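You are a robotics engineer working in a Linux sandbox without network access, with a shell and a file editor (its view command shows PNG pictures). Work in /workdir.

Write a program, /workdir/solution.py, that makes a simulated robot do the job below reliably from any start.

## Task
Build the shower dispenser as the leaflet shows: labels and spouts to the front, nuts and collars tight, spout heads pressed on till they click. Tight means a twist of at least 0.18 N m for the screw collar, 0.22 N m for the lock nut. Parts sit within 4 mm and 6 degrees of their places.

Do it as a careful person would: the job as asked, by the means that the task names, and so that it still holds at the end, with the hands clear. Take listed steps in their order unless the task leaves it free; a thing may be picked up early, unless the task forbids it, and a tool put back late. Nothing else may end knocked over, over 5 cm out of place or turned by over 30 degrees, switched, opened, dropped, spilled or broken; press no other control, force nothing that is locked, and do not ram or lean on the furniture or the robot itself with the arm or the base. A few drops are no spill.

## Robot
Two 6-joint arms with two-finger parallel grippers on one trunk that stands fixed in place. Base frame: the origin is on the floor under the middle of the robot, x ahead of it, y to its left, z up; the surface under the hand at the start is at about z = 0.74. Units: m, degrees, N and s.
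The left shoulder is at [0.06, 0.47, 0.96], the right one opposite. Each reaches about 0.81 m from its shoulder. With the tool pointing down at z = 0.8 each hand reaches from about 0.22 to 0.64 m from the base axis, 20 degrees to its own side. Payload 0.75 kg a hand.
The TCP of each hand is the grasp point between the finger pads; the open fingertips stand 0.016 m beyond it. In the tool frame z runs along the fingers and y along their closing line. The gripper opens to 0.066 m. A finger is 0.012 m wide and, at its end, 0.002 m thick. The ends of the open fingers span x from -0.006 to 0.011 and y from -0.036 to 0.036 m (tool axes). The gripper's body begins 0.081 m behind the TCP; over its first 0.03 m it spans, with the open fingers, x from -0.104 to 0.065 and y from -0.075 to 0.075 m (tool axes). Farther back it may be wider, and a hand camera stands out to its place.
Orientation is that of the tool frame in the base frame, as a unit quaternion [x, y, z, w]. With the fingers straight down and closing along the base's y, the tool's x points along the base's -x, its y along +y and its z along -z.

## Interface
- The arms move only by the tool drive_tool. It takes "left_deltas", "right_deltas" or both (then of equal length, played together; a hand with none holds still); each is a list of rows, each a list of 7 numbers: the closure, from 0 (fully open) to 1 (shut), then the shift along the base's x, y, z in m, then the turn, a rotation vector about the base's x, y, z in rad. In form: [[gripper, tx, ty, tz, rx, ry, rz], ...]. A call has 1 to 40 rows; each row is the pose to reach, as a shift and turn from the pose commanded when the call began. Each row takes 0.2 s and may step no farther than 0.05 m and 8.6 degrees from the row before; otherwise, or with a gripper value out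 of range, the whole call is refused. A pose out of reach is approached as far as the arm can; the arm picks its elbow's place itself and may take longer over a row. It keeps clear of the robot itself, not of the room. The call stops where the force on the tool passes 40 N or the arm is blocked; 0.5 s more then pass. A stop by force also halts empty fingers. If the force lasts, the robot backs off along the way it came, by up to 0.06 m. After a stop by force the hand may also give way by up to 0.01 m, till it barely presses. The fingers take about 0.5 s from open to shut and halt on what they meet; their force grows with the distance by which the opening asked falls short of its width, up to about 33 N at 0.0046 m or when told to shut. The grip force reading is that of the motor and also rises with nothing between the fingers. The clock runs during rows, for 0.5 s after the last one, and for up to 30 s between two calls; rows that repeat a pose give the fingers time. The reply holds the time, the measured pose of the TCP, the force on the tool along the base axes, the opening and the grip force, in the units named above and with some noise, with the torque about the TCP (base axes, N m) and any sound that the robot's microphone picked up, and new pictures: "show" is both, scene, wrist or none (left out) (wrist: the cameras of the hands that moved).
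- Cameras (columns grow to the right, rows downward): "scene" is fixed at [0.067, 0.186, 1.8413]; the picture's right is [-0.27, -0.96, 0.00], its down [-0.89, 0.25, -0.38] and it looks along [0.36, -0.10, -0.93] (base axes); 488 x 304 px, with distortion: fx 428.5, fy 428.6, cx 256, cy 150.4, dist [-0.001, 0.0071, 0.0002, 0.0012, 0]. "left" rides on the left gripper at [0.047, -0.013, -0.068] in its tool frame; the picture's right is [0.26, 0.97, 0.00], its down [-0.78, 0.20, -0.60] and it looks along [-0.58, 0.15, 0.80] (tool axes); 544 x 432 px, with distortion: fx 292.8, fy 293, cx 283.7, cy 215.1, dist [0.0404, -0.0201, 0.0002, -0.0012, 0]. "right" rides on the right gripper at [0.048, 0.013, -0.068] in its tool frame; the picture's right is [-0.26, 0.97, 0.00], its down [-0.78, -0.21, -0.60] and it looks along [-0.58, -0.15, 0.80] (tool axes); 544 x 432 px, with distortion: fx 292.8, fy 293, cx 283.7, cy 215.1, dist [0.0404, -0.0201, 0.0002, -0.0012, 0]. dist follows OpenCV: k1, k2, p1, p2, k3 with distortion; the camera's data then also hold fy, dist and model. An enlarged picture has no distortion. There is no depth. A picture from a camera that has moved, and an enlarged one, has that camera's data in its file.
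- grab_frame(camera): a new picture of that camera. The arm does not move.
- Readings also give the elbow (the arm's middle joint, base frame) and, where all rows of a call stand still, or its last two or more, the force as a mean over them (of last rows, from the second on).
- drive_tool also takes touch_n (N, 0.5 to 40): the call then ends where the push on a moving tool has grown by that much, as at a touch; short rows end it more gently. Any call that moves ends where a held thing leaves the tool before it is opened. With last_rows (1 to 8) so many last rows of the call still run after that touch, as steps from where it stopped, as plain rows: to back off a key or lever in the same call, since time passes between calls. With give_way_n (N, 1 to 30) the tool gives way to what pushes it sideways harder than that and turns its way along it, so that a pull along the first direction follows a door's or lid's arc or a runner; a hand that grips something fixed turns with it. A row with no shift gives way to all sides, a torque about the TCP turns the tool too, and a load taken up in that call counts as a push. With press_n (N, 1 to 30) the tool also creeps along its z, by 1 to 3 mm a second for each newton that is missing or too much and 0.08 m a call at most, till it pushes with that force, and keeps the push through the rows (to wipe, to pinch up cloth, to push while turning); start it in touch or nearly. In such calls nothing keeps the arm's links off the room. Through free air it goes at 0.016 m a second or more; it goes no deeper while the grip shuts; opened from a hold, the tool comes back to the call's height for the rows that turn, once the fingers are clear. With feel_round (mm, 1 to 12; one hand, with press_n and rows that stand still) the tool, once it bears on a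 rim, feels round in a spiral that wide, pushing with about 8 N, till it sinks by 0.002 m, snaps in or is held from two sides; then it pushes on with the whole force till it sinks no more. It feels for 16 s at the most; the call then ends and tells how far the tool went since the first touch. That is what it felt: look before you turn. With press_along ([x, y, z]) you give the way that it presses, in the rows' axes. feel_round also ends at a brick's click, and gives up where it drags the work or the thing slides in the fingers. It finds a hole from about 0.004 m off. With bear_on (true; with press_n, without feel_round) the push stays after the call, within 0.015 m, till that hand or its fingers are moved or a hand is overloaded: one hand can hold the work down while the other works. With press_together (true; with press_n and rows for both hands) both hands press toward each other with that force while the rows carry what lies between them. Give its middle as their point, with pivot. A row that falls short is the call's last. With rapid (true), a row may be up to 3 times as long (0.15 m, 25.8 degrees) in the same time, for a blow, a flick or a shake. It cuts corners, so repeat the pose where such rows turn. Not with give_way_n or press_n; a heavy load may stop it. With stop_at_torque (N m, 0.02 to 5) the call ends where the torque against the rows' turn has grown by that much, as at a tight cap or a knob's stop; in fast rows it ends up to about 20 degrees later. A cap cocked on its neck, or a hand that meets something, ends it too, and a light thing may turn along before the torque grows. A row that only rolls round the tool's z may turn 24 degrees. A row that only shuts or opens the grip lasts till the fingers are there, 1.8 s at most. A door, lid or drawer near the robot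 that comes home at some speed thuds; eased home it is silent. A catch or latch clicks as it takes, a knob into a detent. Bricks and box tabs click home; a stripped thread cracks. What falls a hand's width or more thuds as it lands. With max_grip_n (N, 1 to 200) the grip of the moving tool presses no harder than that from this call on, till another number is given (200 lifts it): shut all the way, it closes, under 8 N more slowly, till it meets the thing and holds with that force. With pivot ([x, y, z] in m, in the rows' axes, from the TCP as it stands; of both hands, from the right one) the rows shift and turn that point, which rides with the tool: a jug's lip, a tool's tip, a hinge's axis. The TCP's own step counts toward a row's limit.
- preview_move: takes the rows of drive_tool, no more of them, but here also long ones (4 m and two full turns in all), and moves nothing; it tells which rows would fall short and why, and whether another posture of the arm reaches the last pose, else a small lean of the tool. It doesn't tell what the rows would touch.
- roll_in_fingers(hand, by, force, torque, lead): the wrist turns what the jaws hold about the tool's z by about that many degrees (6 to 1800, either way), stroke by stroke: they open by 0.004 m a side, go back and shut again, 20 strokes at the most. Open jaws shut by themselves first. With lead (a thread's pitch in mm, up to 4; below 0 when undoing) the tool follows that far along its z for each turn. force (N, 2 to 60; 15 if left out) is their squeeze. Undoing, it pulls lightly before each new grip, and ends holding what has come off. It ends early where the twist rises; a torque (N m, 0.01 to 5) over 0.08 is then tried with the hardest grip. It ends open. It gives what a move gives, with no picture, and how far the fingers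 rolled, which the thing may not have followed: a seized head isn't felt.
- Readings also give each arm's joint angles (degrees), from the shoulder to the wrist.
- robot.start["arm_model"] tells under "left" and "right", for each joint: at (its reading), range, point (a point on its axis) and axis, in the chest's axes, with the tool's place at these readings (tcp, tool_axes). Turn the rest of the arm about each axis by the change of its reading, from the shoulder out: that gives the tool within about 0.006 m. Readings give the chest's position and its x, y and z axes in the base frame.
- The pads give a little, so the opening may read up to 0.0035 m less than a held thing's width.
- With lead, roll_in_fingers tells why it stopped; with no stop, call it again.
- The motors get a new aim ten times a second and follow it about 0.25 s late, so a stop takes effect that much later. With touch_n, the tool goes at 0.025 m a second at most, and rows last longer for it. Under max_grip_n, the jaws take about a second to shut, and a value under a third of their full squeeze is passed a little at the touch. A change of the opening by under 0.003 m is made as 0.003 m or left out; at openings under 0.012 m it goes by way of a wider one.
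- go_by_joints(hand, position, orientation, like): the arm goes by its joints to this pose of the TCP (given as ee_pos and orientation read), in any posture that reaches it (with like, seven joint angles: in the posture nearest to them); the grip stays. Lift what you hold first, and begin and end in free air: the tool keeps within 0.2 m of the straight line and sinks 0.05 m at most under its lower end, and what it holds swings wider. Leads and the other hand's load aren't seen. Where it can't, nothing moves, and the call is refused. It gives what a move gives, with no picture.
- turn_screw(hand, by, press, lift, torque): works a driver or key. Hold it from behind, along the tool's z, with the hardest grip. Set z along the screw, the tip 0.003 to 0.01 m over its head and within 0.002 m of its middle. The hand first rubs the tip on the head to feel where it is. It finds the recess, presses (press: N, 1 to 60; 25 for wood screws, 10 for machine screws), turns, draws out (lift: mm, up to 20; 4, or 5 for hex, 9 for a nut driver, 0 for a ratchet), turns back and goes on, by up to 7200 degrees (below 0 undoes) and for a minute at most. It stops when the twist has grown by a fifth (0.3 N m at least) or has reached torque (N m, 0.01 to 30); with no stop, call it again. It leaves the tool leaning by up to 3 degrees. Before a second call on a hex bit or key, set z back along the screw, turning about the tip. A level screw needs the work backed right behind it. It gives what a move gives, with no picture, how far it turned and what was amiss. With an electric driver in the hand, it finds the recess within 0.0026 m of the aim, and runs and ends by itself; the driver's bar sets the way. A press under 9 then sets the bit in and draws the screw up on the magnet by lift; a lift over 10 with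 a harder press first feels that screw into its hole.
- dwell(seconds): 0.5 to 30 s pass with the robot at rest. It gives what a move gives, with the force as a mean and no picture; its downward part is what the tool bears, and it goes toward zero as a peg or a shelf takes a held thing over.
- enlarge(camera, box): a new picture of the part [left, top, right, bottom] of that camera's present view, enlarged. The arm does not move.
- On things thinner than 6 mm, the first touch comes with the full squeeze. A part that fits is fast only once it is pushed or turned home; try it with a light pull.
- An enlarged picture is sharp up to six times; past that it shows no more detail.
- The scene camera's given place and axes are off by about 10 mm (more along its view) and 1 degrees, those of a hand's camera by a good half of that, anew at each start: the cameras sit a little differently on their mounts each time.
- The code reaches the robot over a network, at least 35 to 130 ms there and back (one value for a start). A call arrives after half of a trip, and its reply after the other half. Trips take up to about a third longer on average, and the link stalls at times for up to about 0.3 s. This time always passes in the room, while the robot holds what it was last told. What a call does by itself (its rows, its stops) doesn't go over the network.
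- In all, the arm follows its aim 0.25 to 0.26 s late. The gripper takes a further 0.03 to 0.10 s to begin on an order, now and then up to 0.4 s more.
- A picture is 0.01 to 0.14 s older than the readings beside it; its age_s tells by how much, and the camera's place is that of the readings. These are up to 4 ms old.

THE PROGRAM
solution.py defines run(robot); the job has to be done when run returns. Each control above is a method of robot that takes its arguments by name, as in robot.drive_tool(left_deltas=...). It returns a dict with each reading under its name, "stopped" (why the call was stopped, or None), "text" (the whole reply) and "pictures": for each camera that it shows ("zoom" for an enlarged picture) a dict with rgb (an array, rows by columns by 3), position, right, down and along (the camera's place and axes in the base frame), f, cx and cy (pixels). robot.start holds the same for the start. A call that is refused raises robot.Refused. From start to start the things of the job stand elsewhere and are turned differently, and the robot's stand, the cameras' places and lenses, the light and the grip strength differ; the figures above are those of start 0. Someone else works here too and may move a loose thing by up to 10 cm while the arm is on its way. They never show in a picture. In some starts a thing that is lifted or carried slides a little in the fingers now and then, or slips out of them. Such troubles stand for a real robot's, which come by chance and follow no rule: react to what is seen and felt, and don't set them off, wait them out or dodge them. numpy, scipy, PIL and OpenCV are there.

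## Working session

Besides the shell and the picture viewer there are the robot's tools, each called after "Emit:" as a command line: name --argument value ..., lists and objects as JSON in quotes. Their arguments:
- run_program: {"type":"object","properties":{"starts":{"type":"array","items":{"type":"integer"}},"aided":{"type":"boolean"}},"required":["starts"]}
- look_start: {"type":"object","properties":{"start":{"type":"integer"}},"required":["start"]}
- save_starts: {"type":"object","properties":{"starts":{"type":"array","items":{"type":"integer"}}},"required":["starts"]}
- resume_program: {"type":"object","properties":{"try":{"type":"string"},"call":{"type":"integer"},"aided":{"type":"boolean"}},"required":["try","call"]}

Start 0 reads:
t: 0.0
left_ee_pos: [0.3339, 0.1163, 1.005]
left_orientation: [0.001, 1.0, 0.008, -0.006]
left_ft_force: [-0.1, -0.5, -0.3]
left_moment: [-0.02, 0.03, 0.01]
left_gripper_width: 0.0661
left_grasp_force: 0.1
left_joint angles: [52.2, 18.6, 0.0, 75.3, 0.0, 87.3, 52.1]
left_elbow: [0.1531, 0.35, 1.2252]
right_ee_pos: [0.3675, -0.1979, 1.0056]
right_orientation: [-0.002, 1.0, -0.007, -0.008]
right_ft_force: [0.4, 0.4, -0.2]
right_moment: [0.03, -0.03, 0.0]
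right_gripper_width: 0.0661
right_grasp_force: 0.1
right_joint angles: [41.5, 11.3, 0.0, 85.8, 0.0, 84.1, 41.3]
right_elbow: [0.148, -0.3921, 1.242]
chest position: [-0.0001, -0.0001, 0.96]
chest axes: [[1.0, 0.0, 0.0], [0.0, 1.0, 0.0], [0.0, 0.0, 1.0]]
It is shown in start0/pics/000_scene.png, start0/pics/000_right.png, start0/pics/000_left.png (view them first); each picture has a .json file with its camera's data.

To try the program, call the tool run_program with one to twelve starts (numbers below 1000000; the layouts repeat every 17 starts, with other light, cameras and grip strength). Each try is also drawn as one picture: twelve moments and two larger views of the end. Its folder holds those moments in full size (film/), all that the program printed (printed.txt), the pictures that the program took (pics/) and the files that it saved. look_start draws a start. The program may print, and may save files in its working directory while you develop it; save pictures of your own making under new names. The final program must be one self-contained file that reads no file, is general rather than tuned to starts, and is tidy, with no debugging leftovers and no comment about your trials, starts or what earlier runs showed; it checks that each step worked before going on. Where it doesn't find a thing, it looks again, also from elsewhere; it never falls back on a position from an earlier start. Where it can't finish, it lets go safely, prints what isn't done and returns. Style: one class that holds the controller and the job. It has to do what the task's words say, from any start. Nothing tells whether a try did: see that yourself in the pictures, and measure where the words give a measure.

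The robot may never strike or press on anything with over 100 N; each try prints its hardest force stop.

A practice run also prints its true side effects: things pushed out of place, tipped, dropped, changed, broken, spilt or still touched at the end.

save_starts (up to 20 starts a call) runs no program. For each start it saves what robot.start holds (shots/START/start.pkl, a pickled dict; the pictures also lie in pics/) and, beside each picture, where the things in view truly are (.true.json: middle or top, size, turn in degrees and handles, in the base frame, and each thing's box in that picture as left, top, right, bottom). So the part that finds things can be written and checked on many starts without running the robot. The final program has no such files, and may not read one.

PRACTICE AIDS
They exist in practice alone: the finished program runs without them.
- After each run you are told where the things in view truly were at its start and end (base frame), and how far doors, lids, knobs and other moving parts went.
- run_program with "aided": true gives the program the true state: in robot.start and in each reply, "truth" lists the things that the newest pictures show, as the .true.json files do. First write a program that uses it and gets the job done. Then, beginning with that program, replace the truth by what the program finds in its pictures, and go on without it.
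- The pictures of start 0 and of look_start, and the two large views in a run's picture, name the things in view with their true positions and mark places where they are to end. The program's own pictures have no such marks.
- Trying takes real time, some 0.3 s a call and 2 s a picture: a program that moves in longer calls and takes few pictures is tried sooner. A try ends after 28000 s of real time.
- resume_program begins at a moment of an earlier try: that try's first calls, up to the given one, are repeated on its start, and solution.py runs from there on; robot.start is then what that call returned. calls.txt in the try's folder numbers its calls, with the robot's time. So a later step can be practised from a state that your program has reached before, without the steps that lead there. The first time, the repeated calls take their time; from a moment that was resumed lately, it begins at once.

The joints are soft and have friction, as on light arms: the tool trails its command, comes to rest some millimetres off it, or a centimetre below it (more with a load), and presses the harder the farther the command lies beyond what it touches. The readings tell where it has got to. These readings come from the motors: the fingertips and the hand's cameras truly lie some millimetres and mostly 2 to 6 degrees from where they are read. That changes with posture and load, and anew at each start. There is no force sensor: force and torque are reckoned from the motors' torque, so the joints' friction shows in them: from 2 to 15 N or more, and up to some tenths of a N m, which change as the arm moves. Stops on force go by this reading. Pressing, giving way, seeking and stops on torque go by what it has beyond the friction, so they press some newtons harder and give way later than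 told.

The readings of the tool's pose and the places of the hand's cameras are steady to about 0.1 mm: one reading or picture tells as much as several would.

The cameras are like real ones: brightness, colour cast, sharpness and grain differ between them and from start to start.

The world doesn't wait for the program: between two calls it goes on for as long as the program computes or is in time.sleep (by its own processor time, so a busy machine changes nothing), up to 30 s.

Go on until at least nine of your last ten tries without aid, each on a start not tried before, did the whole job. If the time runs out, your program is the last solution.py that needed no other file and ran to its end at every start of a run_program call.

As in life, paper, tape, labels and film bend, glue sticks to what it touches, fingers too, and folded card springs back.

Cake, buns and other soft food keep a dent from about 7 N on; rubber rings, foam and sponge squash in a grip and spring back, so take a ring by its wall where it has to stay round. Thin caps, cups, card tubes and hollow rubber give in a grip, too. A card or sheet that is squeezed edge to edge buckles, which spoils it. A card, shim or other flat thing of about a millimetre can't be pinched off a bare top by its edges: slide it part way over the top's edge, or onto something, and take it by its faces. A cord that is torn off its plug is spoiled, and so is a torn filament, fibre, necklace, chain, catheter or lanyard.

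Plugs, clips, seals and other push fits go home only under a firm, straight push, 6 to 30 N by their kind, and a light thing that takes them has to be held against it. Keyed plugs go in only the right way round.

```bash
cd /workdir; ls -laR . | head -50; cat start0/pics/*.json; nproc; free -g; python3 -c "import sys, cv2, scipy, numpy; print(sys.version, cv2.__version__, scipy.__version__, numpy.__version__)"; pip list 2>/dev/null
```

```text
.:
total 16
drwxr-xr-x  4 agent agent 4096 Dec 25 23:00 .
drwxr-xr-x 22 root  root  4096 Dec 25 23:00 ..
drwxr-xr-x  2 agent agent 4096 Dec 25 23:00 pics
drwxr-xr-x  3 agent agent 4096 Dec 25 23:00 start0

./pics:
total 8
drwxr-xr-x 2 agent agent 4096 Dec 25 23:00 .
drwxr-xr-x 4 agent agent 4096 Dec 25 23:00 ..

./start0:
total 12
drwxr-xr-x 3 agent agent 4096 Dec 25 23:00 .
drwxr-xr-x 4 agent agent 4096 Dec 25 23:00 ..
drwxr-xr-x 2 agent agent 4096 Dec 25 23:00 pics

./start0/pics:
total 884
drwxr-xr-x 2 agent agent   4096 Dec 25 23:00 .
drwxr-xr-x 3 agent agent   4096 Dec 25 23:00 ..
-rw-r--r-- 1 agent agent    277 Jan  1  1970 000_left.json
-rw-r--r-- 1 agent agent 352923 Jan  1  1970 000_left.png
-rw-r--r-- 1 agent agent    280 Jan  1  1970 000_right.json
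-rw-r--r-- 1 agent agent 283422 Jan  1  1970 000_right.png
-rw-r--r-- 1 agent agent    273 Jan  1  1970 000_scene.json
-rw-r--r-- 1 agent agent 240255 Jan  1  1970 000_scene.png
{"position": [0.2878, 0.1019, 1.0735], "right": [-0.2528, 0.9673, 0.0184], "down": [0.7842, 0.1937, 0.5895], "along": [0.5667, 0.1635, -0.8075], "f": 292.8, "cx": 283.7, "cy": 215.1, "fy": 293.0, "dist": [0.0404, -0.0201, 0.0002, -0.0012, 0], "model": "radial", "age_s": 0.024}{"position": [0.3208, -0.1842, 1.0737], "right": [0.2532, 0.9672, -0.0187], "down": [0.7858, -0.1945, 0.5871], "along": [0.5642, -0.1634, -0.8092], "f": 292.8, "cx": 283.7, "cy": 215.1, "fy": 293.0, "dist": [0.0404, -0.0201, 0.0002, -0.0012, 0], "model": "radial", "age_s": 0.036}{"position": [0.067, 0.186, 1.8413], "right": [-0.2745, -0.9616, 0.0], "down": [-0.8913, 0.2544, -0.3752], "along": [0.3608, -0.103, -0.9269], "f": 428.5, "cx": 256.0, "cy": 150.4, "fy": 428.6, "dist": [-0.001, 0.0071, 0.0002, 0.0012, 0], "model": "radial", "age_s": 0.035}2
               total        used        free      shared  buff/cache   available
Mem:               3           0           3           0           0           3
Swap:              0           0           0
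3.13.15 (main, Aug  5 2026, 12:25:43) [GCC 15.3.0] 4.12.0 1.16.1 2.3.5
```

View /workdir/start0/pics/000_scene.png

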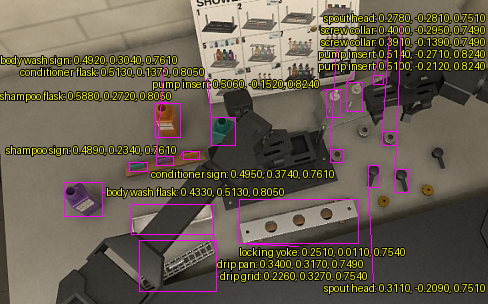

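View /workdir/start0/pics/000_right.png

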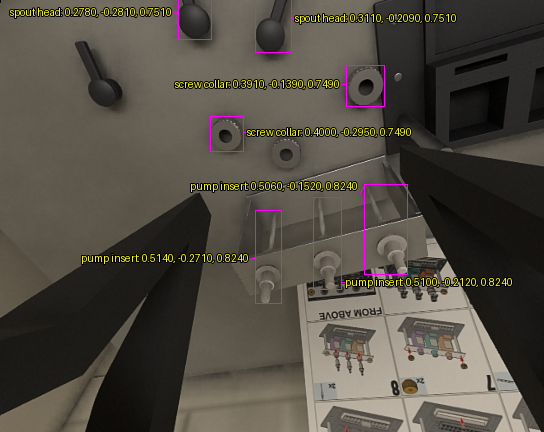

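View /workdir/start0/pics/000_left.png

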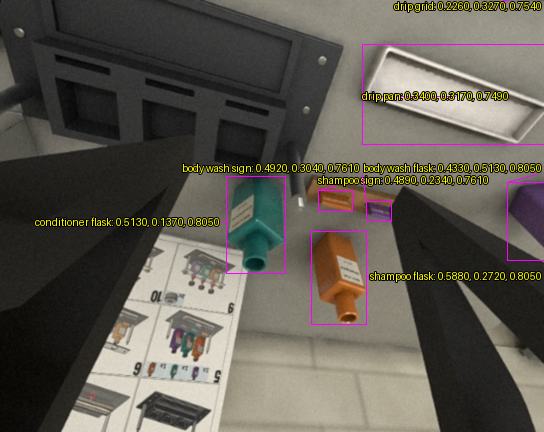

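Emit:
save_starts --starts '[0,1,2,3,4,5,6,7,8,9,10,11,12,13,14,15,16]'

```text
shots/0: start.pkl, pics/000_scene.true.json, pics/000_right.true.json, pics/000_left.true.json
shots/1: start.pkl, pics/000_scene.true.json, pics/000_right.true.json, pics/000_left.true.json
shots/2: start.pkl, pics/000_scene.true.json, pics/000_right.true.json, pics/000_left.true.json
shots/3: start.pkl, pics/000_scene.true.json, pics/000_right.true.json, pics/000_left.true.json
shots/4: start.pkl, pics/000_scene.true.json, pics/000_right.true.json, pics/000_left.true.json
shots/5: start.pkl, pics/000_scene.true.json, pics/000_right.true.json, pics/000_left.true.json
shots/6: start.pkl, pics/000_scene.true.json, pics/000_right.true.json, pics/000_left.true.json
shots/7: start.pkl, pics/000_scene.true.json, pics/000_right.true.json, pics/000_left.true.json
shots/8: start.pkl, pics/000_scene.true.json, pics/000_right.true.json, pics/000_left.true.json
shots/9: start.pkl, pics/000_scene.true.json, pics/000_right.true.json, pics/000_left.true.json
shots/10: start.pkl, pics/000_scene.true.json, pics/000_right.true.json, pics/000_left.true.json
shots/11: start.pkl, pics/000_scene.true.json, pics/000_right.true.json, pics/000_left.true.json
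shots/12: start.pkl, pics/000_scene.true.json, pics/000_right.true.json, pics/000_left.true.json
shots/13: start.pkl, pics/000_scene.true.json, pics/000_right.true.json, pics/000_left.true.json
shots/14: start.pkl, pics/000_scene.true.json, pics/000_right.true.json, pics/000_left.true.json
shots/15: start.pkl, pics/000_scene.true.json, pics/000_right.true.json, pics/000_left.true.json
shots/16: start.pkl, pics/000_scene.true.json, pics/000_right.true.json, pics/000_left.true.json
```

```bash
cd /workdir; cat > solution.py <<'EOF'
from PIL import Image
import numpy as np
def run(robot):
    print(robot.start.keys())
    print(robot.start['text'])
    print(robot.start['arm_model'])
    print(robot.start.get('truth'))
    r = robot.enlarge(camera='scene', box=[185,0,335,105])
    print(r['text'])
    print({k:v for k,v in r['pictures']['zoom'].items() if k!='rgb'}, r['pictures']['zoom']['rgb'].shape)
    r = robot.enlarge(camera='scene', box=[190,0,270,50])
    r = robot.enlarge(camera='scene', box=[250,0,330,50])
    r = robot.enlarge(camera='scene', box=[190,50,270,100])
    r = robot.enlarge(camera='scene', box=[250,50,330,100])
    r = robot.enlarge(camera='right', box=[280,220,544,432])
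    r = robot.enlarge(camera='left', box=[40,220,300,432])
EOF
```

```text
(no output)
```

Emit:
run_program --starts '[0]' --aided true

```text
start 0: the program ran to its end; ended at 0 s after 7 calls; force stops 0; side effects: none; picture: runs/002_start0/film.png
truly, at the start (base frame, m): shampoo flask middle [0.588, 0.272, 0.805], turned -104.0 degrees; shampoo sign middle [0.489, 0.234, 0.761], turned -92.0 degrees; pump insert middle [0.506, -0.152, 0.824], turned -86.0 degrees; conditioner flask middle [0.513, 0.137, 0.805], turned -35.0 degrees; conditioner sign middle [0.495, 0.374, 0.761], turned -92.0 degrees; pump insert middle [0.51, -0.212, 0.824], turned -86.0 degrees; body wash flask middle [0.433, 0.513, 0.805], turned -67.0 degrees; body wash sign middle [0.492, 0.304, 0.761], turned -92.0 degrees; pump insert middle [0.514, -0.271, 0.824], turned -86.0 degrees; locking yoke middle [0.251, 0.011, 0.754], turned -93.0 degrees; drip pan middle [0.34, 0.317, 0.749], turned -92.0 degrees; drip grid middle [0.226, 0.327, 0.754], turned -77.0 degrees; screw collar middle [0.391, -0.139, 0.749], turned -87.0 degrees; spout head middle [0.311, -0.209, 0.751], turned -127.0 degrees; screw collar middle [0.4, -0.295, 0.749], turned -59.0 degrees; spout head middle [0.278, -0.281, 0.751], turned -98.0 degrees
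truly, at the end (base frame, m): shampoo flask middle [0.588, 0.272, 0.805], turned -104.0 degrees; shampoo sign middle [0.489, 0.234, 0.761], turned -92.0 degrees; pump insert middle [0.506, -0.152, 0.824], turned -86.0 degrees; conditioner flask middle [0.513, 0.137, 0.805], turned -35.0 degrees; conditioner sign middle [0.495, 0.374, 0.761], turned -92.0 degrees; pump insert middle [0.51, -0.212, 0.824], turned -86.0 degrees; body wash flask middle [0.433, 0.513, 0.805], turned -67.0 degrees; body wash sign middle [0.492, 0.304, 0.761], turned -92.0 degrees; pump insert middle [0.514, -0.271, 0.824], turned -86.0 degrees; locking yoke middle [0.251, 0.011, 0.754], turned -93.0 degrees; drip pan middle [0.34, 0.317, 0.749], turned -92.0 degrees; drip grid middle [0.226, 0.327, 0.754], turned -77.0 degrees; screw collar middle [0.391, -0.139, 0.749], turned -87.0 degrees; spout head middle [0.311, -0.209, 0.751], turned -127.0 degrees; screw collar middle [0.4, -0.295, 0.749], turned -59.0 degrees; spout head middle [0.278, -0.281, 0.751], turned -98.0 degrees
0, 'tilt': 0, 'foot_top_z': [0.74, 0.871]}, {'name': 'shampoo sign', 'centre': [0.489, 0.234, 0.761], 'size': [0.041, 0.005, 0.034], 'yaw': -92.0, 'tilt': 0, 'foot_top_z': [0.744, 0.778]}, {'name': 'pump insert', 'centre': [0.506, -0.152, 0.824], 'size': [0.026, 0.026, 0.152], 'yaw': -86.0, 'tilt': 0, 'foot_top_z': [0.748, 0.9]}, {'name': 'conditioner flask', 'centre': [0.513, 0.137, 0.805], 'size': [0.048, 0.048, 0.131], 'yaw': -35.0, 'tilt': 0, 'foot_top_z': [0.74, 0.871]}, {'name': 'conditioner sign', 'centre': [0.495, 0.374, 0.761], 'size': [0.041, 0.005, 0.034], 'yaw': -92.0, 'tilt': 0, 'foot_top_z': [0.744, 0.778]}, {'name': 'pump insert', 'centre': [0.51, -0.212, 0.824], 'size': [0.026, 0.026, 0.152], 'yaw':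 -86.0, 'tilt': 0, 'foot_top_z': [0.748, 0.9]}, {'name': 'body wash flask', 'centre': [0.433, 0.513, 0.805], 'size': [0.048, 0.048, 0.131], 'yaw': -67.0, 'tilt': 0, 'foot_top_z': [0.74, 0.871]}, {'name': 'body wash sign', 'centre': [0.492, 0.304, 0.761], 'size': [0.041, 0.005, 0.034], 'yaw': -92.0, 'tilt': 0, 'foot_top_z': [0.744, 0.778]}, {'name': 'pump insert', 'centre': [0.514, -0.271, 0.824], 'size': [0.026, 0.026, 0.152], 'yaw': -86.0, 'tilt': 0, 'foot_top_z': [0.748, 0.9]}, {'name': 'locking yoke', 'centre': [0.251, 0.011, 0.754], 'size': [0.296, 0.048, 0.004], 'yaw': -93.0, 'tilt': 0, 'foot_top_z': [0.752, 0.756]}, {'name': 'drip pan', 'centre': [0.34, 0.317, 0.749], 'size': [0.2, 0.046, 0.018], 'yaw': -92.0, 'tilt': 0, 'foot_top_z': [0.74, 0.758]}, {'name': 'drip grid', 'centre': [0.226, 0.327, 0.754], 'size': [0.188, 0.035, 0.028], 'yaw': -77.0, 'tilt': 0, 'foot_top_z': [0.74, 0.768]}, {'name': 'screw collar', 'centre': [0.391, -0.139, 0.749], 'size': [0.034, 0.034, 0.018], 'yaw': -87.0, 'tilt': 0, 'foot_top_z': [0.74, 0.759]}, {'name': 'spout head', 'centre': [0.311, -0.209, 0.751], 'size': [0.027, 0.06, 0.021], 'yaw': -127.0, 'tilt': 0, 'foot_top_z': [0.74, 0.761]}, {'name': 'screw collar', 'centre': [0.4, -0.295, 0.749], 'size': [0.034, 0.034, 0.018], 'yaw': -59.0, 'tilt': 0, 'foot_top_z': [0.74, 0.759]}, {'name': 'spout head', 'centre': [0.278, -0.281, 0.751], 'size': [0.027, 0.06, 0.021], 'yaw': -98.0, 'tilt': 0, 'foot_top_z': [0.74, 0.761]}]
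2.93 times; it has an f, cx and cy of its own
{'position': array([0.067 , 0.186 , 1.8413]), 'right': array([-0.2745, -0.9616,  0.    ]), 'down': array([-0.8913,  0.2544, -0.3752]), 'along': array([ 0.3608, -0.103 , -0.9269]), 'f': 1256.7, 'cx': 232.5, 'cy': 441.2, 'age_s': 0.042} (308, 488, 3)
```

```bash
cd /workdir; ls -R runs | head -50; head -c 5000 runs/002_start0/printed.txt; cat runs/002_start0/calls.txt; cat shots/0/pics/000_scene.true.json; ls -R shots/0
```

```text
runs:
002_start0

runs/002_start0:
calls.txt
film
film.png
pics
printed.txt
solution.py

runs/002_start0/film:
00_0s.png
01_0s.png
02_0s.png
03_0s.png
04_0s.png
05_0s.png
06_0s.png
07_0s.png
08_0s.png
09_0s.png
10_0s.png
11_0s.png

runs/002_start0/pics:
000_left.json
000_left.png
000_right.json
000_right.png
000_scene.json
000_scene.png
001_zoom.json
001_zoom.png
002_zoom.json
002_zoom.png
003_zoom.json
003_zoom.png
004_zoom.json
004_zoom.png
005_zoom.json
005_zoom.png
006_zoom.json
006_zoom.png
007_zoom.json
007_zoom.png
dict_keys(['stopped', 'text', 't', 'left_ee_pos', 'left_orientation', 'left_ft_force', 'left_moment', 'left_gripper_width', 'left_grasp_force', 'left_joint angles', 'left_elbow', 'right_ee_pos', 'right_orientation', 'right_ft_force', 'right_moment', 'right_gripper_width', 'right_grasp_force', 'right_joint angles', 'right_elbow', 'chest position', 'chest axes', 'truth', 'pictures', 'arm_model'])
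t: 0.0
left_ee_pos: [0.3339, 0.1163, 1.005]
left_orientation: [0.001, 1.0, 0.008, -0.006]
left_ft_force: [-0.1, -0.5, -0.3]
left_moment: [-0.02, 0.03, 0.01]
left_gripper_width: 0.0661
left_grasp_force: 0.1
left_joint angles: [52.2, 18.6, 0.0, 75.3, 0.0, 87.3, 52.1]
left_elbow: [0.1531, 0.35, 1.2252]
right_ee_pos: [0.3675, -0.1979, 1.0056]
right_orientation: [-0.002, 1.0, -0.007, -0.008]
right_ft_force: [0.4, 0.4, -0.2]
right_moment: [0.03, -0.03, 0.0]
right_gripper_width: 0.0661
right_grasp_force: 0.1
right_joint angles: [41.5, 11.3, 0.0, 85.8, 0.0, 84.1, 41.3]
right_elbow: [0.148, -0.3921, 1.242]
chest position: [-0.0001, -0.0001, 0.96]
chest axes: [[1.0, 0.0, 0.0], [0.0, 1.0, 0.0], [0.0, 0.0, 1.0]]
{'left': {'at': [52.24, 18.62, 0.0, 75.33, 0.04, 87.27, 52.06], 'range': [[-175.0, 175.0], [-104.0, 70.0], [0.0, 0.0], [2.0, 178.0], [-175.0, 175.0], [-105.0, 126.0], [-175.0, 175.0]], 'point': [[0.06, 0.47, -0.048], [0.06, 0.47, 0.0], [0.06, 0.47, 0.0], [0.1532, 0.3497, 0.2653], [0.2754, 0.1919, 0.2515], [0.3365, 0.1131, 0.2447], [0.3351, 0.1148, 0.1399]], 'axis': [[0.0, 0.0, -1.0], [0.7906, 0.6124, 0.0], [0.0, 0.0, 0.0], [0.7906, 0.6124, 0.0], [-0.6109, 0.7887, 0.0688], [0.7905, 0.6124, -0.0008], [0.0136, -0.0163, 0.9998]], 'slides': [False, False, False, False, False, False, False], 'tcp': [0.3338, 0.1163, 0.045], 'tool_axes': [[-0.9999, 0.0022, 0.0129], [0.0024, 0.9999, 0.0163], [-0.0128, 0.0163, -0.9998]]}, 'right': {'at': [41.51, 11.31, 0.0, 85.82, 0.0, 84.13, 41.28], 'range': [[-175.0, 175.0], [-104.0, 70.0], [0.0, 0.0], [2.0, 178.0], [-175.0, 175.0], [-105.0, 126.0], [-175.0, 175.0]], 'point': [[0.06, -0.47, -0.0481], [0.06, -0.47, 0.0], [0.06, -0.47, 0.0], [0.1478, -0.3923, 0.2825], [0.2964, -0.2608, 0.2577], [0.3707, -0.195, 0.2453], [0.3689, -0.1965, 0.1405]], 'axis':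 [[0.0, 0.0, 1.0], [-0.6628, 0.7488, 0.0], [0.0, 0.0, 0.0], [-0.6628, 0.7488, 0.0], [0.743, 0.6577, -0.1241], [-0.6628, 0.7488, 0.0001], [-0.0165, -0.0145, -0.9998]], 'slides': [False, False, False, False, False, False, False], 'tcp': [0.3675, -0.1979, 0.0456], 'tool_axes': [[-0.9999, -0.0032, 0.0157], [-0.0034, 0.9999, -0.0144], [-0.0157, -0.0145, -0.9998]]}}
[{'name': 'shampoo flask', 'centre': [0.588, 0.272, 0.805], 'size': [0.048, 0.048, 0.131], 'yaw': -104.0, 'tilt': 0, 'foot_top_z': [0.74, 0.871]}, {'name': 'shampoo sign', 'centre': [0.489, 0.234, 0.761], 'size': [0.041, 0.005, 0.034], 'yaw': -92.0, 'tilt': 0, 'foot_top_z': [0.744, 0.778]}, {'name': 'pump insert', 'centre': [0.506, -0.152, 0.824], 'size': [0.026, 0.026, 0.152], 'yaw': -86.0, 'tilt': 0, 'foot_top_z': [0.748, 0.9]}, {'name': 'conditioner flask', 'centre': [0.513, 0.137, 0.805], 'size': [0.048, 0.048, 0.131], 'yaw': -35.0, 'tilt': 0, 'foot_top_z': [0.74, 0.871]}, {'name': 'conditioner sign', 'centre': [0.495, 0.374, 0.761], 'size': [0.041, 0.005, 0.034], 'yaw': -92.0, 'tilt': 0, 'foot_top_z': [0.744, 0.778]}, {'name': 'pump insert', 'centre': [0.51, -0.212, 0.824], 'size': [0.026, 0.026, 0.152], 'yaw': -86.0, 'tilt': 0, 'foot_top_z': [0.748, 0.9]}, {'name': 'body wash flask', 'centre': [0.433, 0.513, 0.805], 'size': [0.048, 0.048, 0.131], 'yaw': -67.0, 'tilt': 0, 'foot_top_z': [0.74, 0.871]}, {'name': 'body wash sign', 'centre': [0.492, 0.304, 0.761], 'size': [0.041, 0.005, 0.034], 'yaw': -92.0, 'tilt': 0, 'foot_top_z': [0.744, 0.778]}, {'name': 'pump insert', 'centre': [0.514, -0.271, 0.824], 'size': [0.026, 0.026, 0.152], 'yaw': -86.0, 'tilt': 0, 'foot_top_z': [0.748, 0.9]}, {'name': 'locking yoke', 'centre': [0.251, 0.011, 0.754], 'size': [0.296, 0.048, 0.004], 'yaw': -93.0, 'tilt': 0, 'foot_top_z':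 [0.752, 0.756]}, {'name': 'drip pan', 'centre': [0.34, 0.317, 0.749], 'size': [0.2, 0.046, 0.018], 'yaw': -92.0, 'tilt': 0, 'foot_top_z': [0.74, 0.758]}, {'name': 'drip grid', 'centre': [0.226, 0.327, 0.754], 'size': [0.188, 0.035, 0.028], 'yaw': -77.0, 'tilt': 0, 'foot_top_z': [0.74, 0.768]}, {'name': 'screw collar', 'centre': [0.391, -0.139, 0.749], 'size': [0.034, 0.034, 0.018], 'yaw': -87.0, 'tilt': 0, 'foot_top_z': [0.74, 0.759]}, {'name': 'spout head', 'centre': [0.311, -0.209, 0.751], 'size': [0.027, 0.06, 0.021], 'yaw': -127.0, 'tilt': 0, 'foot_top_z': [0.74, 0.761]}, {'name': 'screw collar', 'centre': [0.4, -0.295, 0.749], 'size': [0.034, 0.034, 0.018], 'yaw': -59.0, 'tilt': 0, 'foot_top_z': [0.74, 0.759]}, {'name': 'spout head', 'centre': [0.278, -0.281, 0.751], 'size': [0.027, 0.06, 0.021], 'yaw': -98.0, 'tilt': 0, 'foot_top_z': [0.74, 0.761]}]
2.93 times; it has an f, cx and cy of its own
{'position': array([0.067 , 0.186 , 1.8413]), 'right': array([-0.2745, -0.9616, 1 0.0 s enlarge
2 0.1 s enlarge
3 0.2 s enlarge
4 0.2 s enlarge
5 0.3 s enlarge
6 0.3 s enlarge
7 0.4 s enlarge
{"time_s": 0.0, "things": [{"name": "shampoo flask", "centre": [0.588, 0.272, 0.805], "size": [0.048, 0.048, 0.131], "yaw": -104.0, "tilt": 0, "foot_top_z": [0.74, 0.871], "box": [155, 103, 180, 137]}, {"name": "shampoo sign", "centre": [0.489, 0.234, 0.761], "size": [0.041, 0.005, 0.034], "yaw": -92.0, "tilt": 0, "foot_top_z": [0.744, 0.778], "box": [183, 151, 199, 159]}, {"name": "pump insert", "centre": [0.506, -0.152, 0.824], "size": [0.026, 0.026, 0.152], "yaw": -86.0, "tilt": 0, "foot_top_z": [0.748, 0.9], "box": [326, 89, 340, 117]}, {"name": "conditioner flask", "centre": [0.513, 0.137, 0.805], "size": [0.048, 0.048, 0.131], "yaw": -35.0, "tilt": 0, "foot_top_z": [0.74, 0.871],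 "box": [211, 117, 235, 145]}, {"name": "conditioner sign", "centre": [0.495, 0.374, 0.761], "size": [0.041, 0.005, 0.034], "yaw": -92.0, "tilt": 0, "foot_top_z": [0.744, 0.778], "box": [129, 162, 147, 171]}, {"name": "pump insert", "centre": [0.51, -0.212, 0.824], "size": [0.026, 0.026, 0.152], "yaw": -86.0, "tilt": 0, "foot_top_z": [0.748, 0.9], "box": [346, 82, 362, 111]}, {"name": "body wash flask", "centre": [0.433, 0.513, 0.805], "size": [0.048, 0.048, 0.131], "yaw": -67.0, "tilt": 0, "foot_top_z": [0.74, 0.871], "box": [64, 182, 102, 216]}, {"name": "body wash sign", "centre": [0.492, 0.304, 0.761], "size": [0.041, 0.005, 0.034], "yaw": -92.0, "tilt": 0, "foot_top_z": [0.744, 0.778], "box": [156, 156, 173, 165]}, {"name": "pump insert", "centre": [0.514, -0.271, 0.824], "size": [0.026, 0.026, 0.152], "yaw": -86.0, "tilt": 0, "foot_top_z": [0.748, 0.9], "box": [373, 75, 383, 84]}, {"name": "locking yoke", "centre": [0.251, 0.011, 0.754], "size": [0.296, 0.048, 0.004], "yaw": -93.0, "tilt": 0, "foot_top_z": [0.752, 0.756], "box": [239, 199, 358, 243]}, {"name": "drip pan", "centre": [0.34, 0.317, 0.749], "size": [0.2, 0.046, 0.018], "yaw": -92.0, "tilt": 0, "foot_top_z": [0.74, 0.758], "box": [131, 204, 213, 234]}, {"name": "drip grid", "centre": [0.226, 0.327, 0.754], "size": [0.188, 0.035, 0.028], "yaw": -77.0, "tilt": 0, "foot_top_z": [0.74, 0.768], "box": [139, 240, 216, 291]}, {"name": "screw collar", "centre": [0.391, -0.139, 0.749], "size": [0.034, 0.034, 0.018], "yaw": -87.0, "tilt": 0, "foot_top_z": [0.74, 0.759], "box": [330, 149, 343, 162]}, {"name": "spout head", "centre": [0.311, -0.209, 0.751], "size": [0.027, 0.06, 0.021], "yaw": -127.0, "tilt": 0, "foot_top_z": [0.74, 0.761], "box": [368, 165, 379, 187]}, {"name": "screw collar", "centre": [0.4, -0.295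, 0.749], "size": [0.034, 0.034, 0.018], "yaw": -59.0, "tilt": 0, "foot_top_z": [0.74, 0.759], "box": [382, 131, 396, 145]}, {"name": "spout head", "centre": [0.278, -0.281, 0.751], "size": [0.027, 0.06, 0.021], "yaw": -98.0, "tilt": 0, "foot_top_z": [0.74, 0.761], "box": [395, 169, 408, 192]}]}shots/0:
pics
start.pkl

shots/0/pics:
000_left.json
000_left.png
000_left.true.json
000_right.json
000_right.png
000_right.true.json
000_scene.json
000_scene.png
000_scene.true.json
```

```bash
cd /workdir; cat > mont.py <<'EOF'
import sys
from PIL import Image
def mont(files, out, cols=2, scale=1.0):
    ims=[Image.open(f).convert('RGB') for f in files]
    ims=[i.resize((int(i.width*scale),int(i.height*scale)),Image.LANCZOS) for i in ims]
    w=max(i.width for i in ims);h=max(i.height for i in ims)
    rows=(len(ims)+cols-1)//cols
    M=Image.new('RGB',(w*cols,h*rows))
    for k,i in enumerate(ims): M.paste(i,((k%cols)*w,(k//cols)*h))
    M.save(out)
if __name__=='__main__':
    mont(sys.argv[4:],sys.argv[1],int(sys.argv[2]),float(sys.argv[3]))
EOF
mkdir -p v; python3 mont.py v/a.png 2 1.8 runs/002_start0/pics/00[2345]_zoom.png; python3 mont.py v/b.png 2 1.6 runs/002_start0/pics/00[67]_zoom.png
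```

```text
(no output)
```

View /workdir/v/a.png

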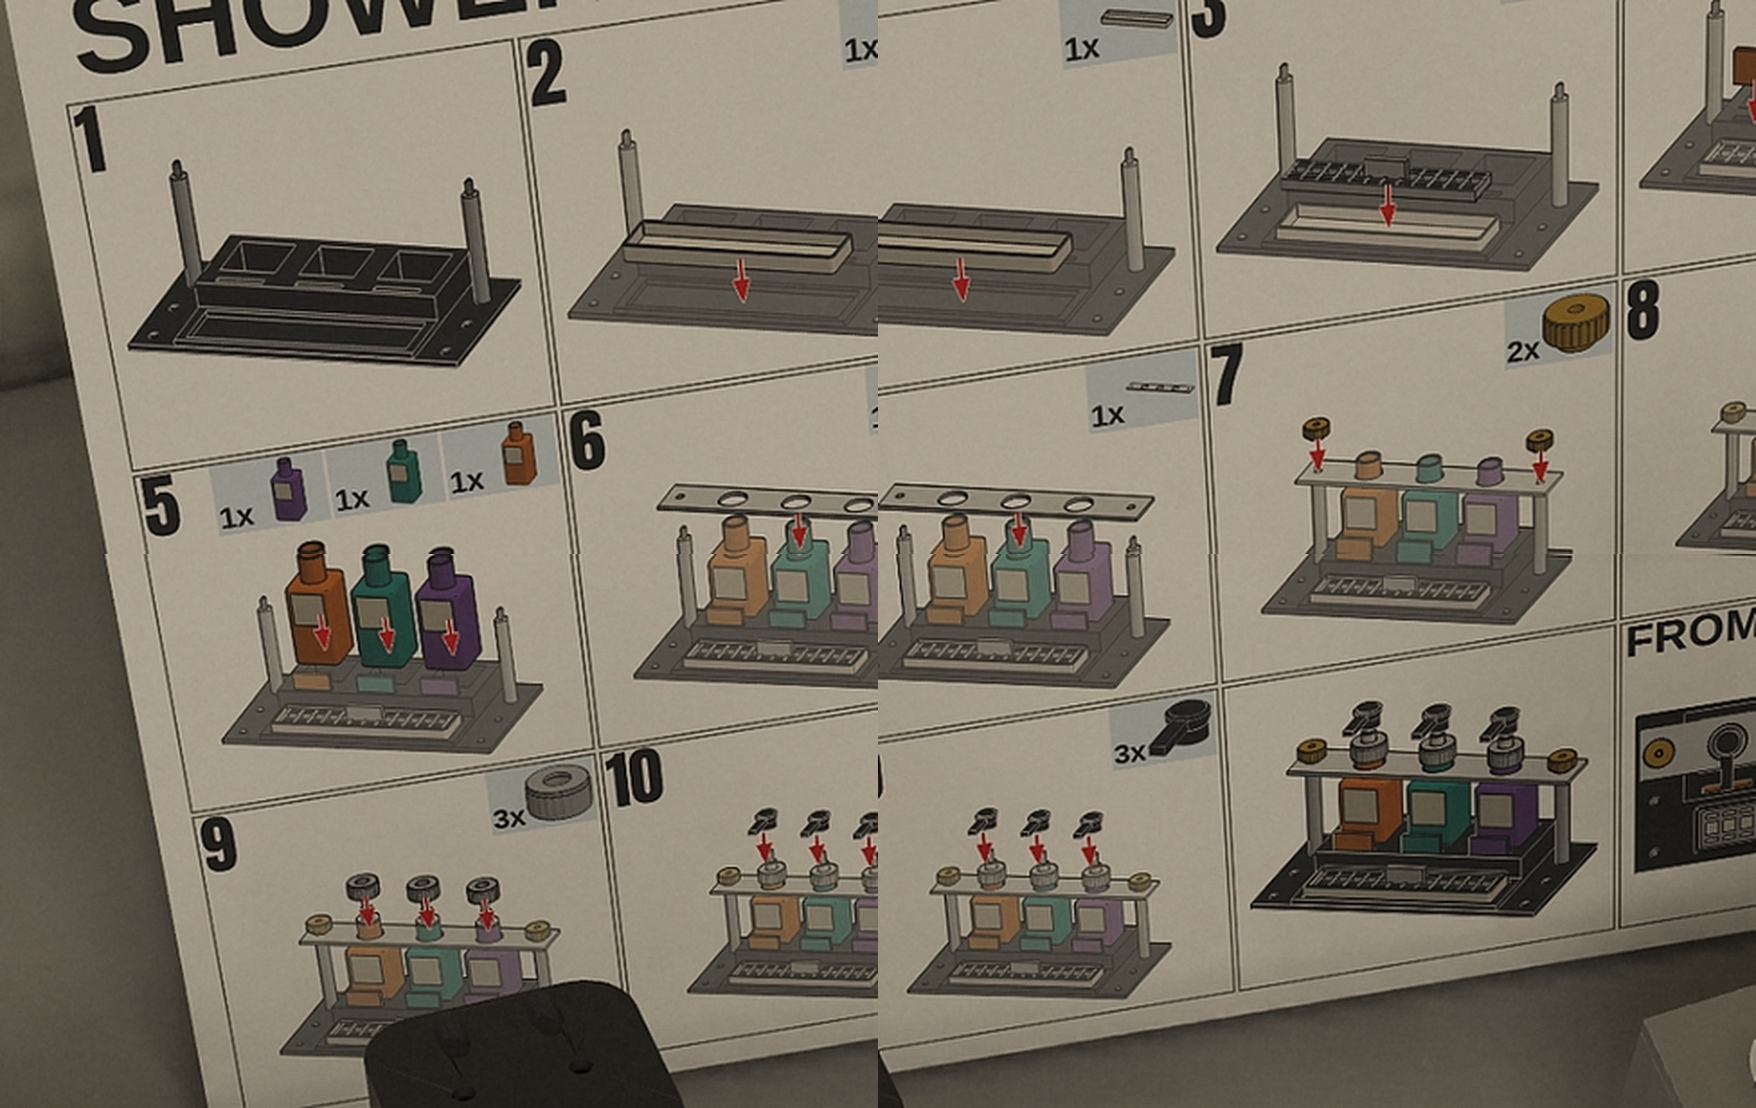

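View /workdir/v/b.png

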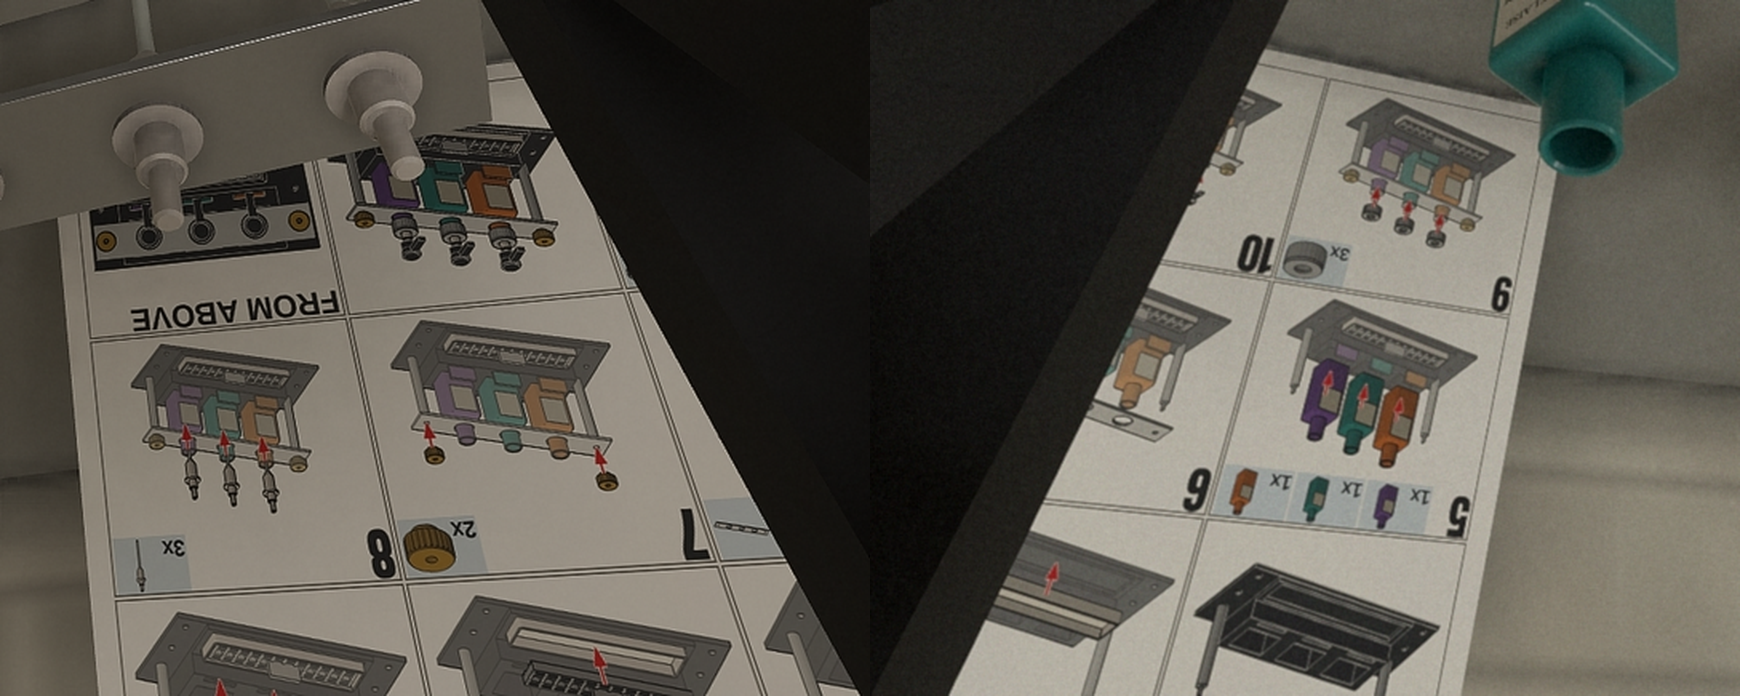

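View /workdir/runs/002_start0/film.png

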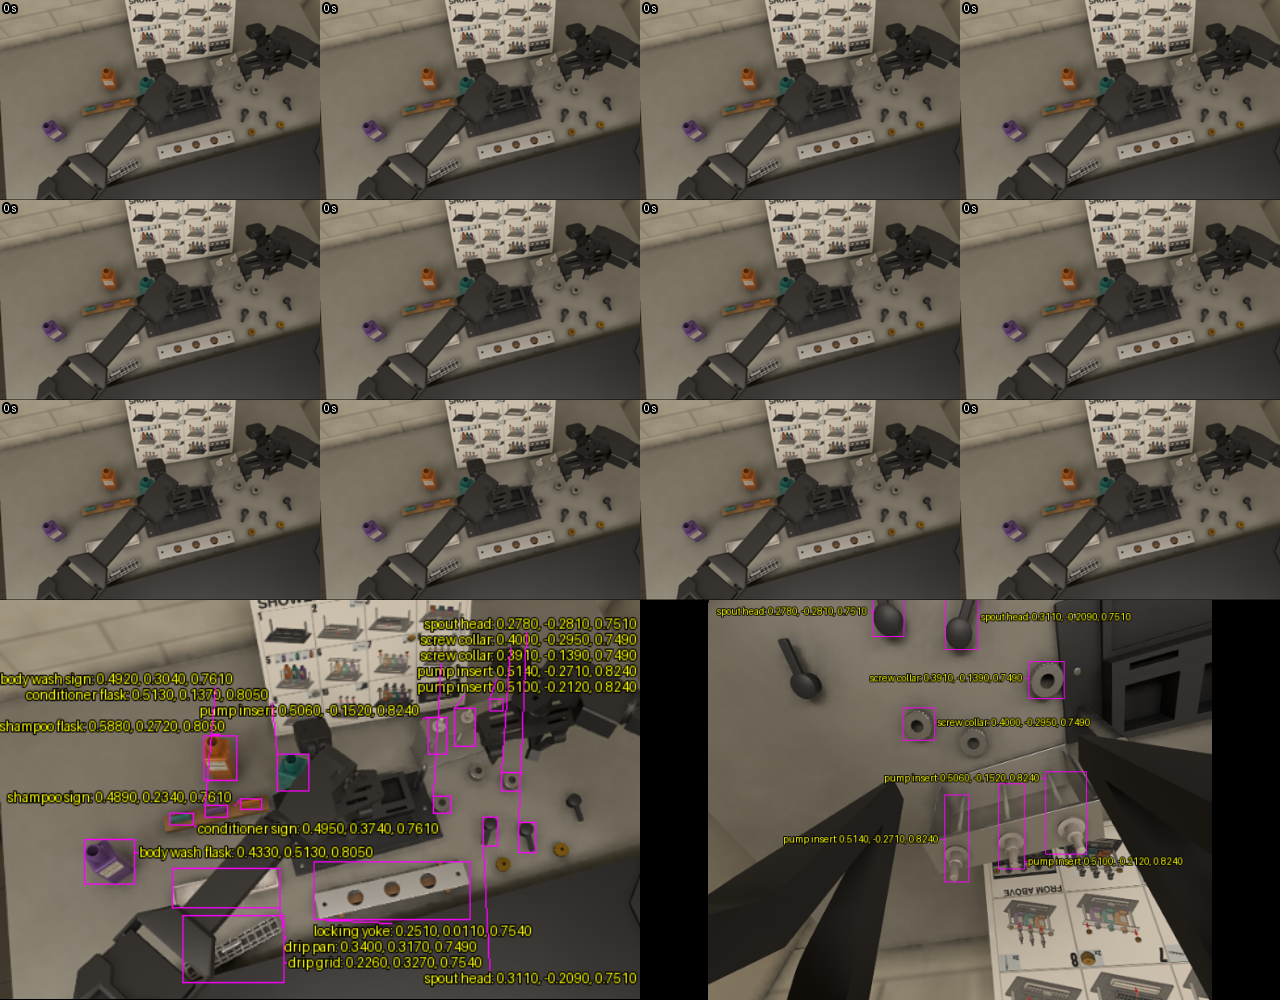

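```bash
cd /workdir; cat > dump.py <<'EOF'
import pickle, json, numpy as np
from PIL import Image
ims=[]
for s in range(17):
    st=pickle.load(open(f'shots/{s}/start.pkl','rb'))
    for c in ('scene','left','right'):
        Image.fromarray(st['pictures'][c]['rgb']).save(f'v/s{s}_{c}.png')
    p=st['pictures']['scene']
    print(s, st['left_ee_pos'], st['right_ee_pos'], st['chest position'], p['position'], p['along'], p['f'], st['pictures']['left']['f'], p['rgb'].shape, st['pictures']['left']['rgb'].shape)
print(st['pictures']['left'].keys())
EOF
python3 dump.py; python3 mont.py v/a.png 3 1.3 v/s{0,1,2,3,4,5,6,7,8}_scene.png; python3 mont.py v/b.png 3 1.3 v/s{9,10,11,12,13,14,15,16}_scene.png
```

```text
0 [0.3339, 0.1163, 1.005] [0.3675, -0.1979, 1.0056] [-0.0001, -0.0001, 0.96] [0.067  0.186  1.8413] [ 0.3608 -0.103  -0.9269] 428.5 292.8 (304, 488, 3) (432, 544, 3)
1 [0.2884, 0.0117, 1.0629] [0.4014, -0.424, 1.1066] [0.0001, 0.0003, 0.9599] [0.0837 0.0963 1.8449] [ 0.2783 -0.1869 -0.9422] 365.4 292.8 (304, 488, 3) (432, 544, 3)
2 [0.3458, 0.07, 1.0039] [0.3664, -0.2004, 1.0346] [0.0001, 0.0, 0.9599] [0.0425 0.9082 1.3043] [ 0.3666 -0.7921 -0.488 ] 428.5 292.8 (304, 488, 3) (432, 544, 3)
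3 [0.3409, 0.0929, 1.0043] [0.3085, -0.173, 1.0578] [-0.0, -0.0001, 0.96] [-0.2247 -0.7418  1.811 ] [ 0.5062  0.4886 -0.7106] 428.5 292.8 (304, 488, 3) (432, 544, 3)
4 [0.3458, 0.2365, 1.0837] [0.2808, -0.0649, 1.0769] [-0.0001, 0.0001, 0.9599] [-0.239   1.0288  2.2045] [ 0.3962 -0.5033 -0.768 ] 428.5 292.8 (304, 488, 3) (432, 544, 3)
5 [0.3406, 0.0935, 1.0045] [0.3202, -0.1486, 1.0055] [0.0003, -0.0002, 0.9601] [ 0.0465 -0.7052  1.3915] [ 0.5206  0.618  -0.5891] 311.9 292.8 (304, 488, 3) (432, 544, 3)
6 [0.3017, 0.185, 1.0845] [0.3294, -0.1265, 1.0048] [0.0, 0.0, 0.96] [-0.1708  1.143   1.5825] [ 0.4455 -0.7195 -0.5329] 428.5 292.8 (304, 488, 3) (432, 544, 3)
7 [0.281, 0.0684, 1.0789] [0.326, -0.1354, 1.0054] [-0.0, 0.0002, 0.96] [ 0.0115 -0.6428  2.0079] [ 0.3374  0.4816 -0.8088] 393.1 292.8 (304, 488, 3) (432, 544, 3)
8 [0.2875, 0.0282, 1.037] [0.2894, -0.204, 1.1314] [-0.0, 0.0001, 0.96] [ 0.2118 -0.8099  1.523 ] [ 0.2342  0.6853 -0.6896] 297.1 292.8 (304, 488, 3) (432, 544, 3)
9 [0.2616, 0.1261, 1.0907] [0.3337, -0.1151, 1.0491] [0.0001, 0.0, 0.96] [0.054  0.6693 1.5977] [ 0.3899 -0.5565 -0.7337] 287.6 292.8 (304, 488, 3) (432, 544, 3)
10 [0.3501, 0.0405, 1.003] [0.3506, -0.282, 1.088] [-0.0001, -0.0, 0.9601] [-0.1697  0.7913  1.7257] [ 0.4657 -0.6031 -0.6477] 427.6 292.8 (304, 488, 3) (432, 544, 3)
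11 [0.3422, 0.0889, 1.031] [0.2951, -0.1951, 1.1086] [0.0, 0.0, 0.96] [ 0.1809 -0.703   1.4669] [ 0.208   0.6904 -0.6928] 322.1 292.8 (304, 488, 3) (432, 544, 3)
12 [0.3357, 0.1105, 1.029] [0.3625, -0.2076, 1.0507] [-0.0001, -0.0001, 0.9599] [-0.4704  0.6935  2.1968] [ 0.547  -0.368  -0.7519] 428.5 292.8 (304, 488, 3) (432, 544, 3)
13 [0.3292, 0.13, 1.005] [0.2922, -0.2002, 1.108] [0.0, -0.0, 0.9599] [-0.1406  0.6821  1.989 ] [ 0.3476 -0.456  -0.8193] 360.3 292.8 (304, 488, 3) (432, 544, 3)
14 [0.3341, 0.1157, 1.005] [0.4124, -0.3294, 1.0379] [0.0001, 0.0, 0.9601] [0.0827 0.3989 1.6908] [ 0.3873 -0.4061 -0.8277] 393.2 292.8 (304, 488, 3) (432, 544, 3)
15 [0.3732, 0.1878, 1.0051] [0.3135, -0.1634, 1.0892] [0.0001, -0.0, 0.96] [-0.1445  0.6193  1.9349] [ 0.4278 -0.4226 -0.799 ] 381.1 292.8 (304, 488, 3) (432, 544, 3)
16 [0.2809, 0.0712, 1.0707] [0.3134, -0.1644, 1.0749] [0.0, 0.0001, 0.9598] [ 0.0884 -0.7343  1.3853] [ 0.463   0.6555 -0.5966] 312.4 292.8 (304, 488, 3) (432, 544, 3)
dict_keys(['position', 'right', 'down', 'along', 'f', 'cx', 'cy', 'fy', 'dist', 'model', 'age_s', 'rgb'])
```

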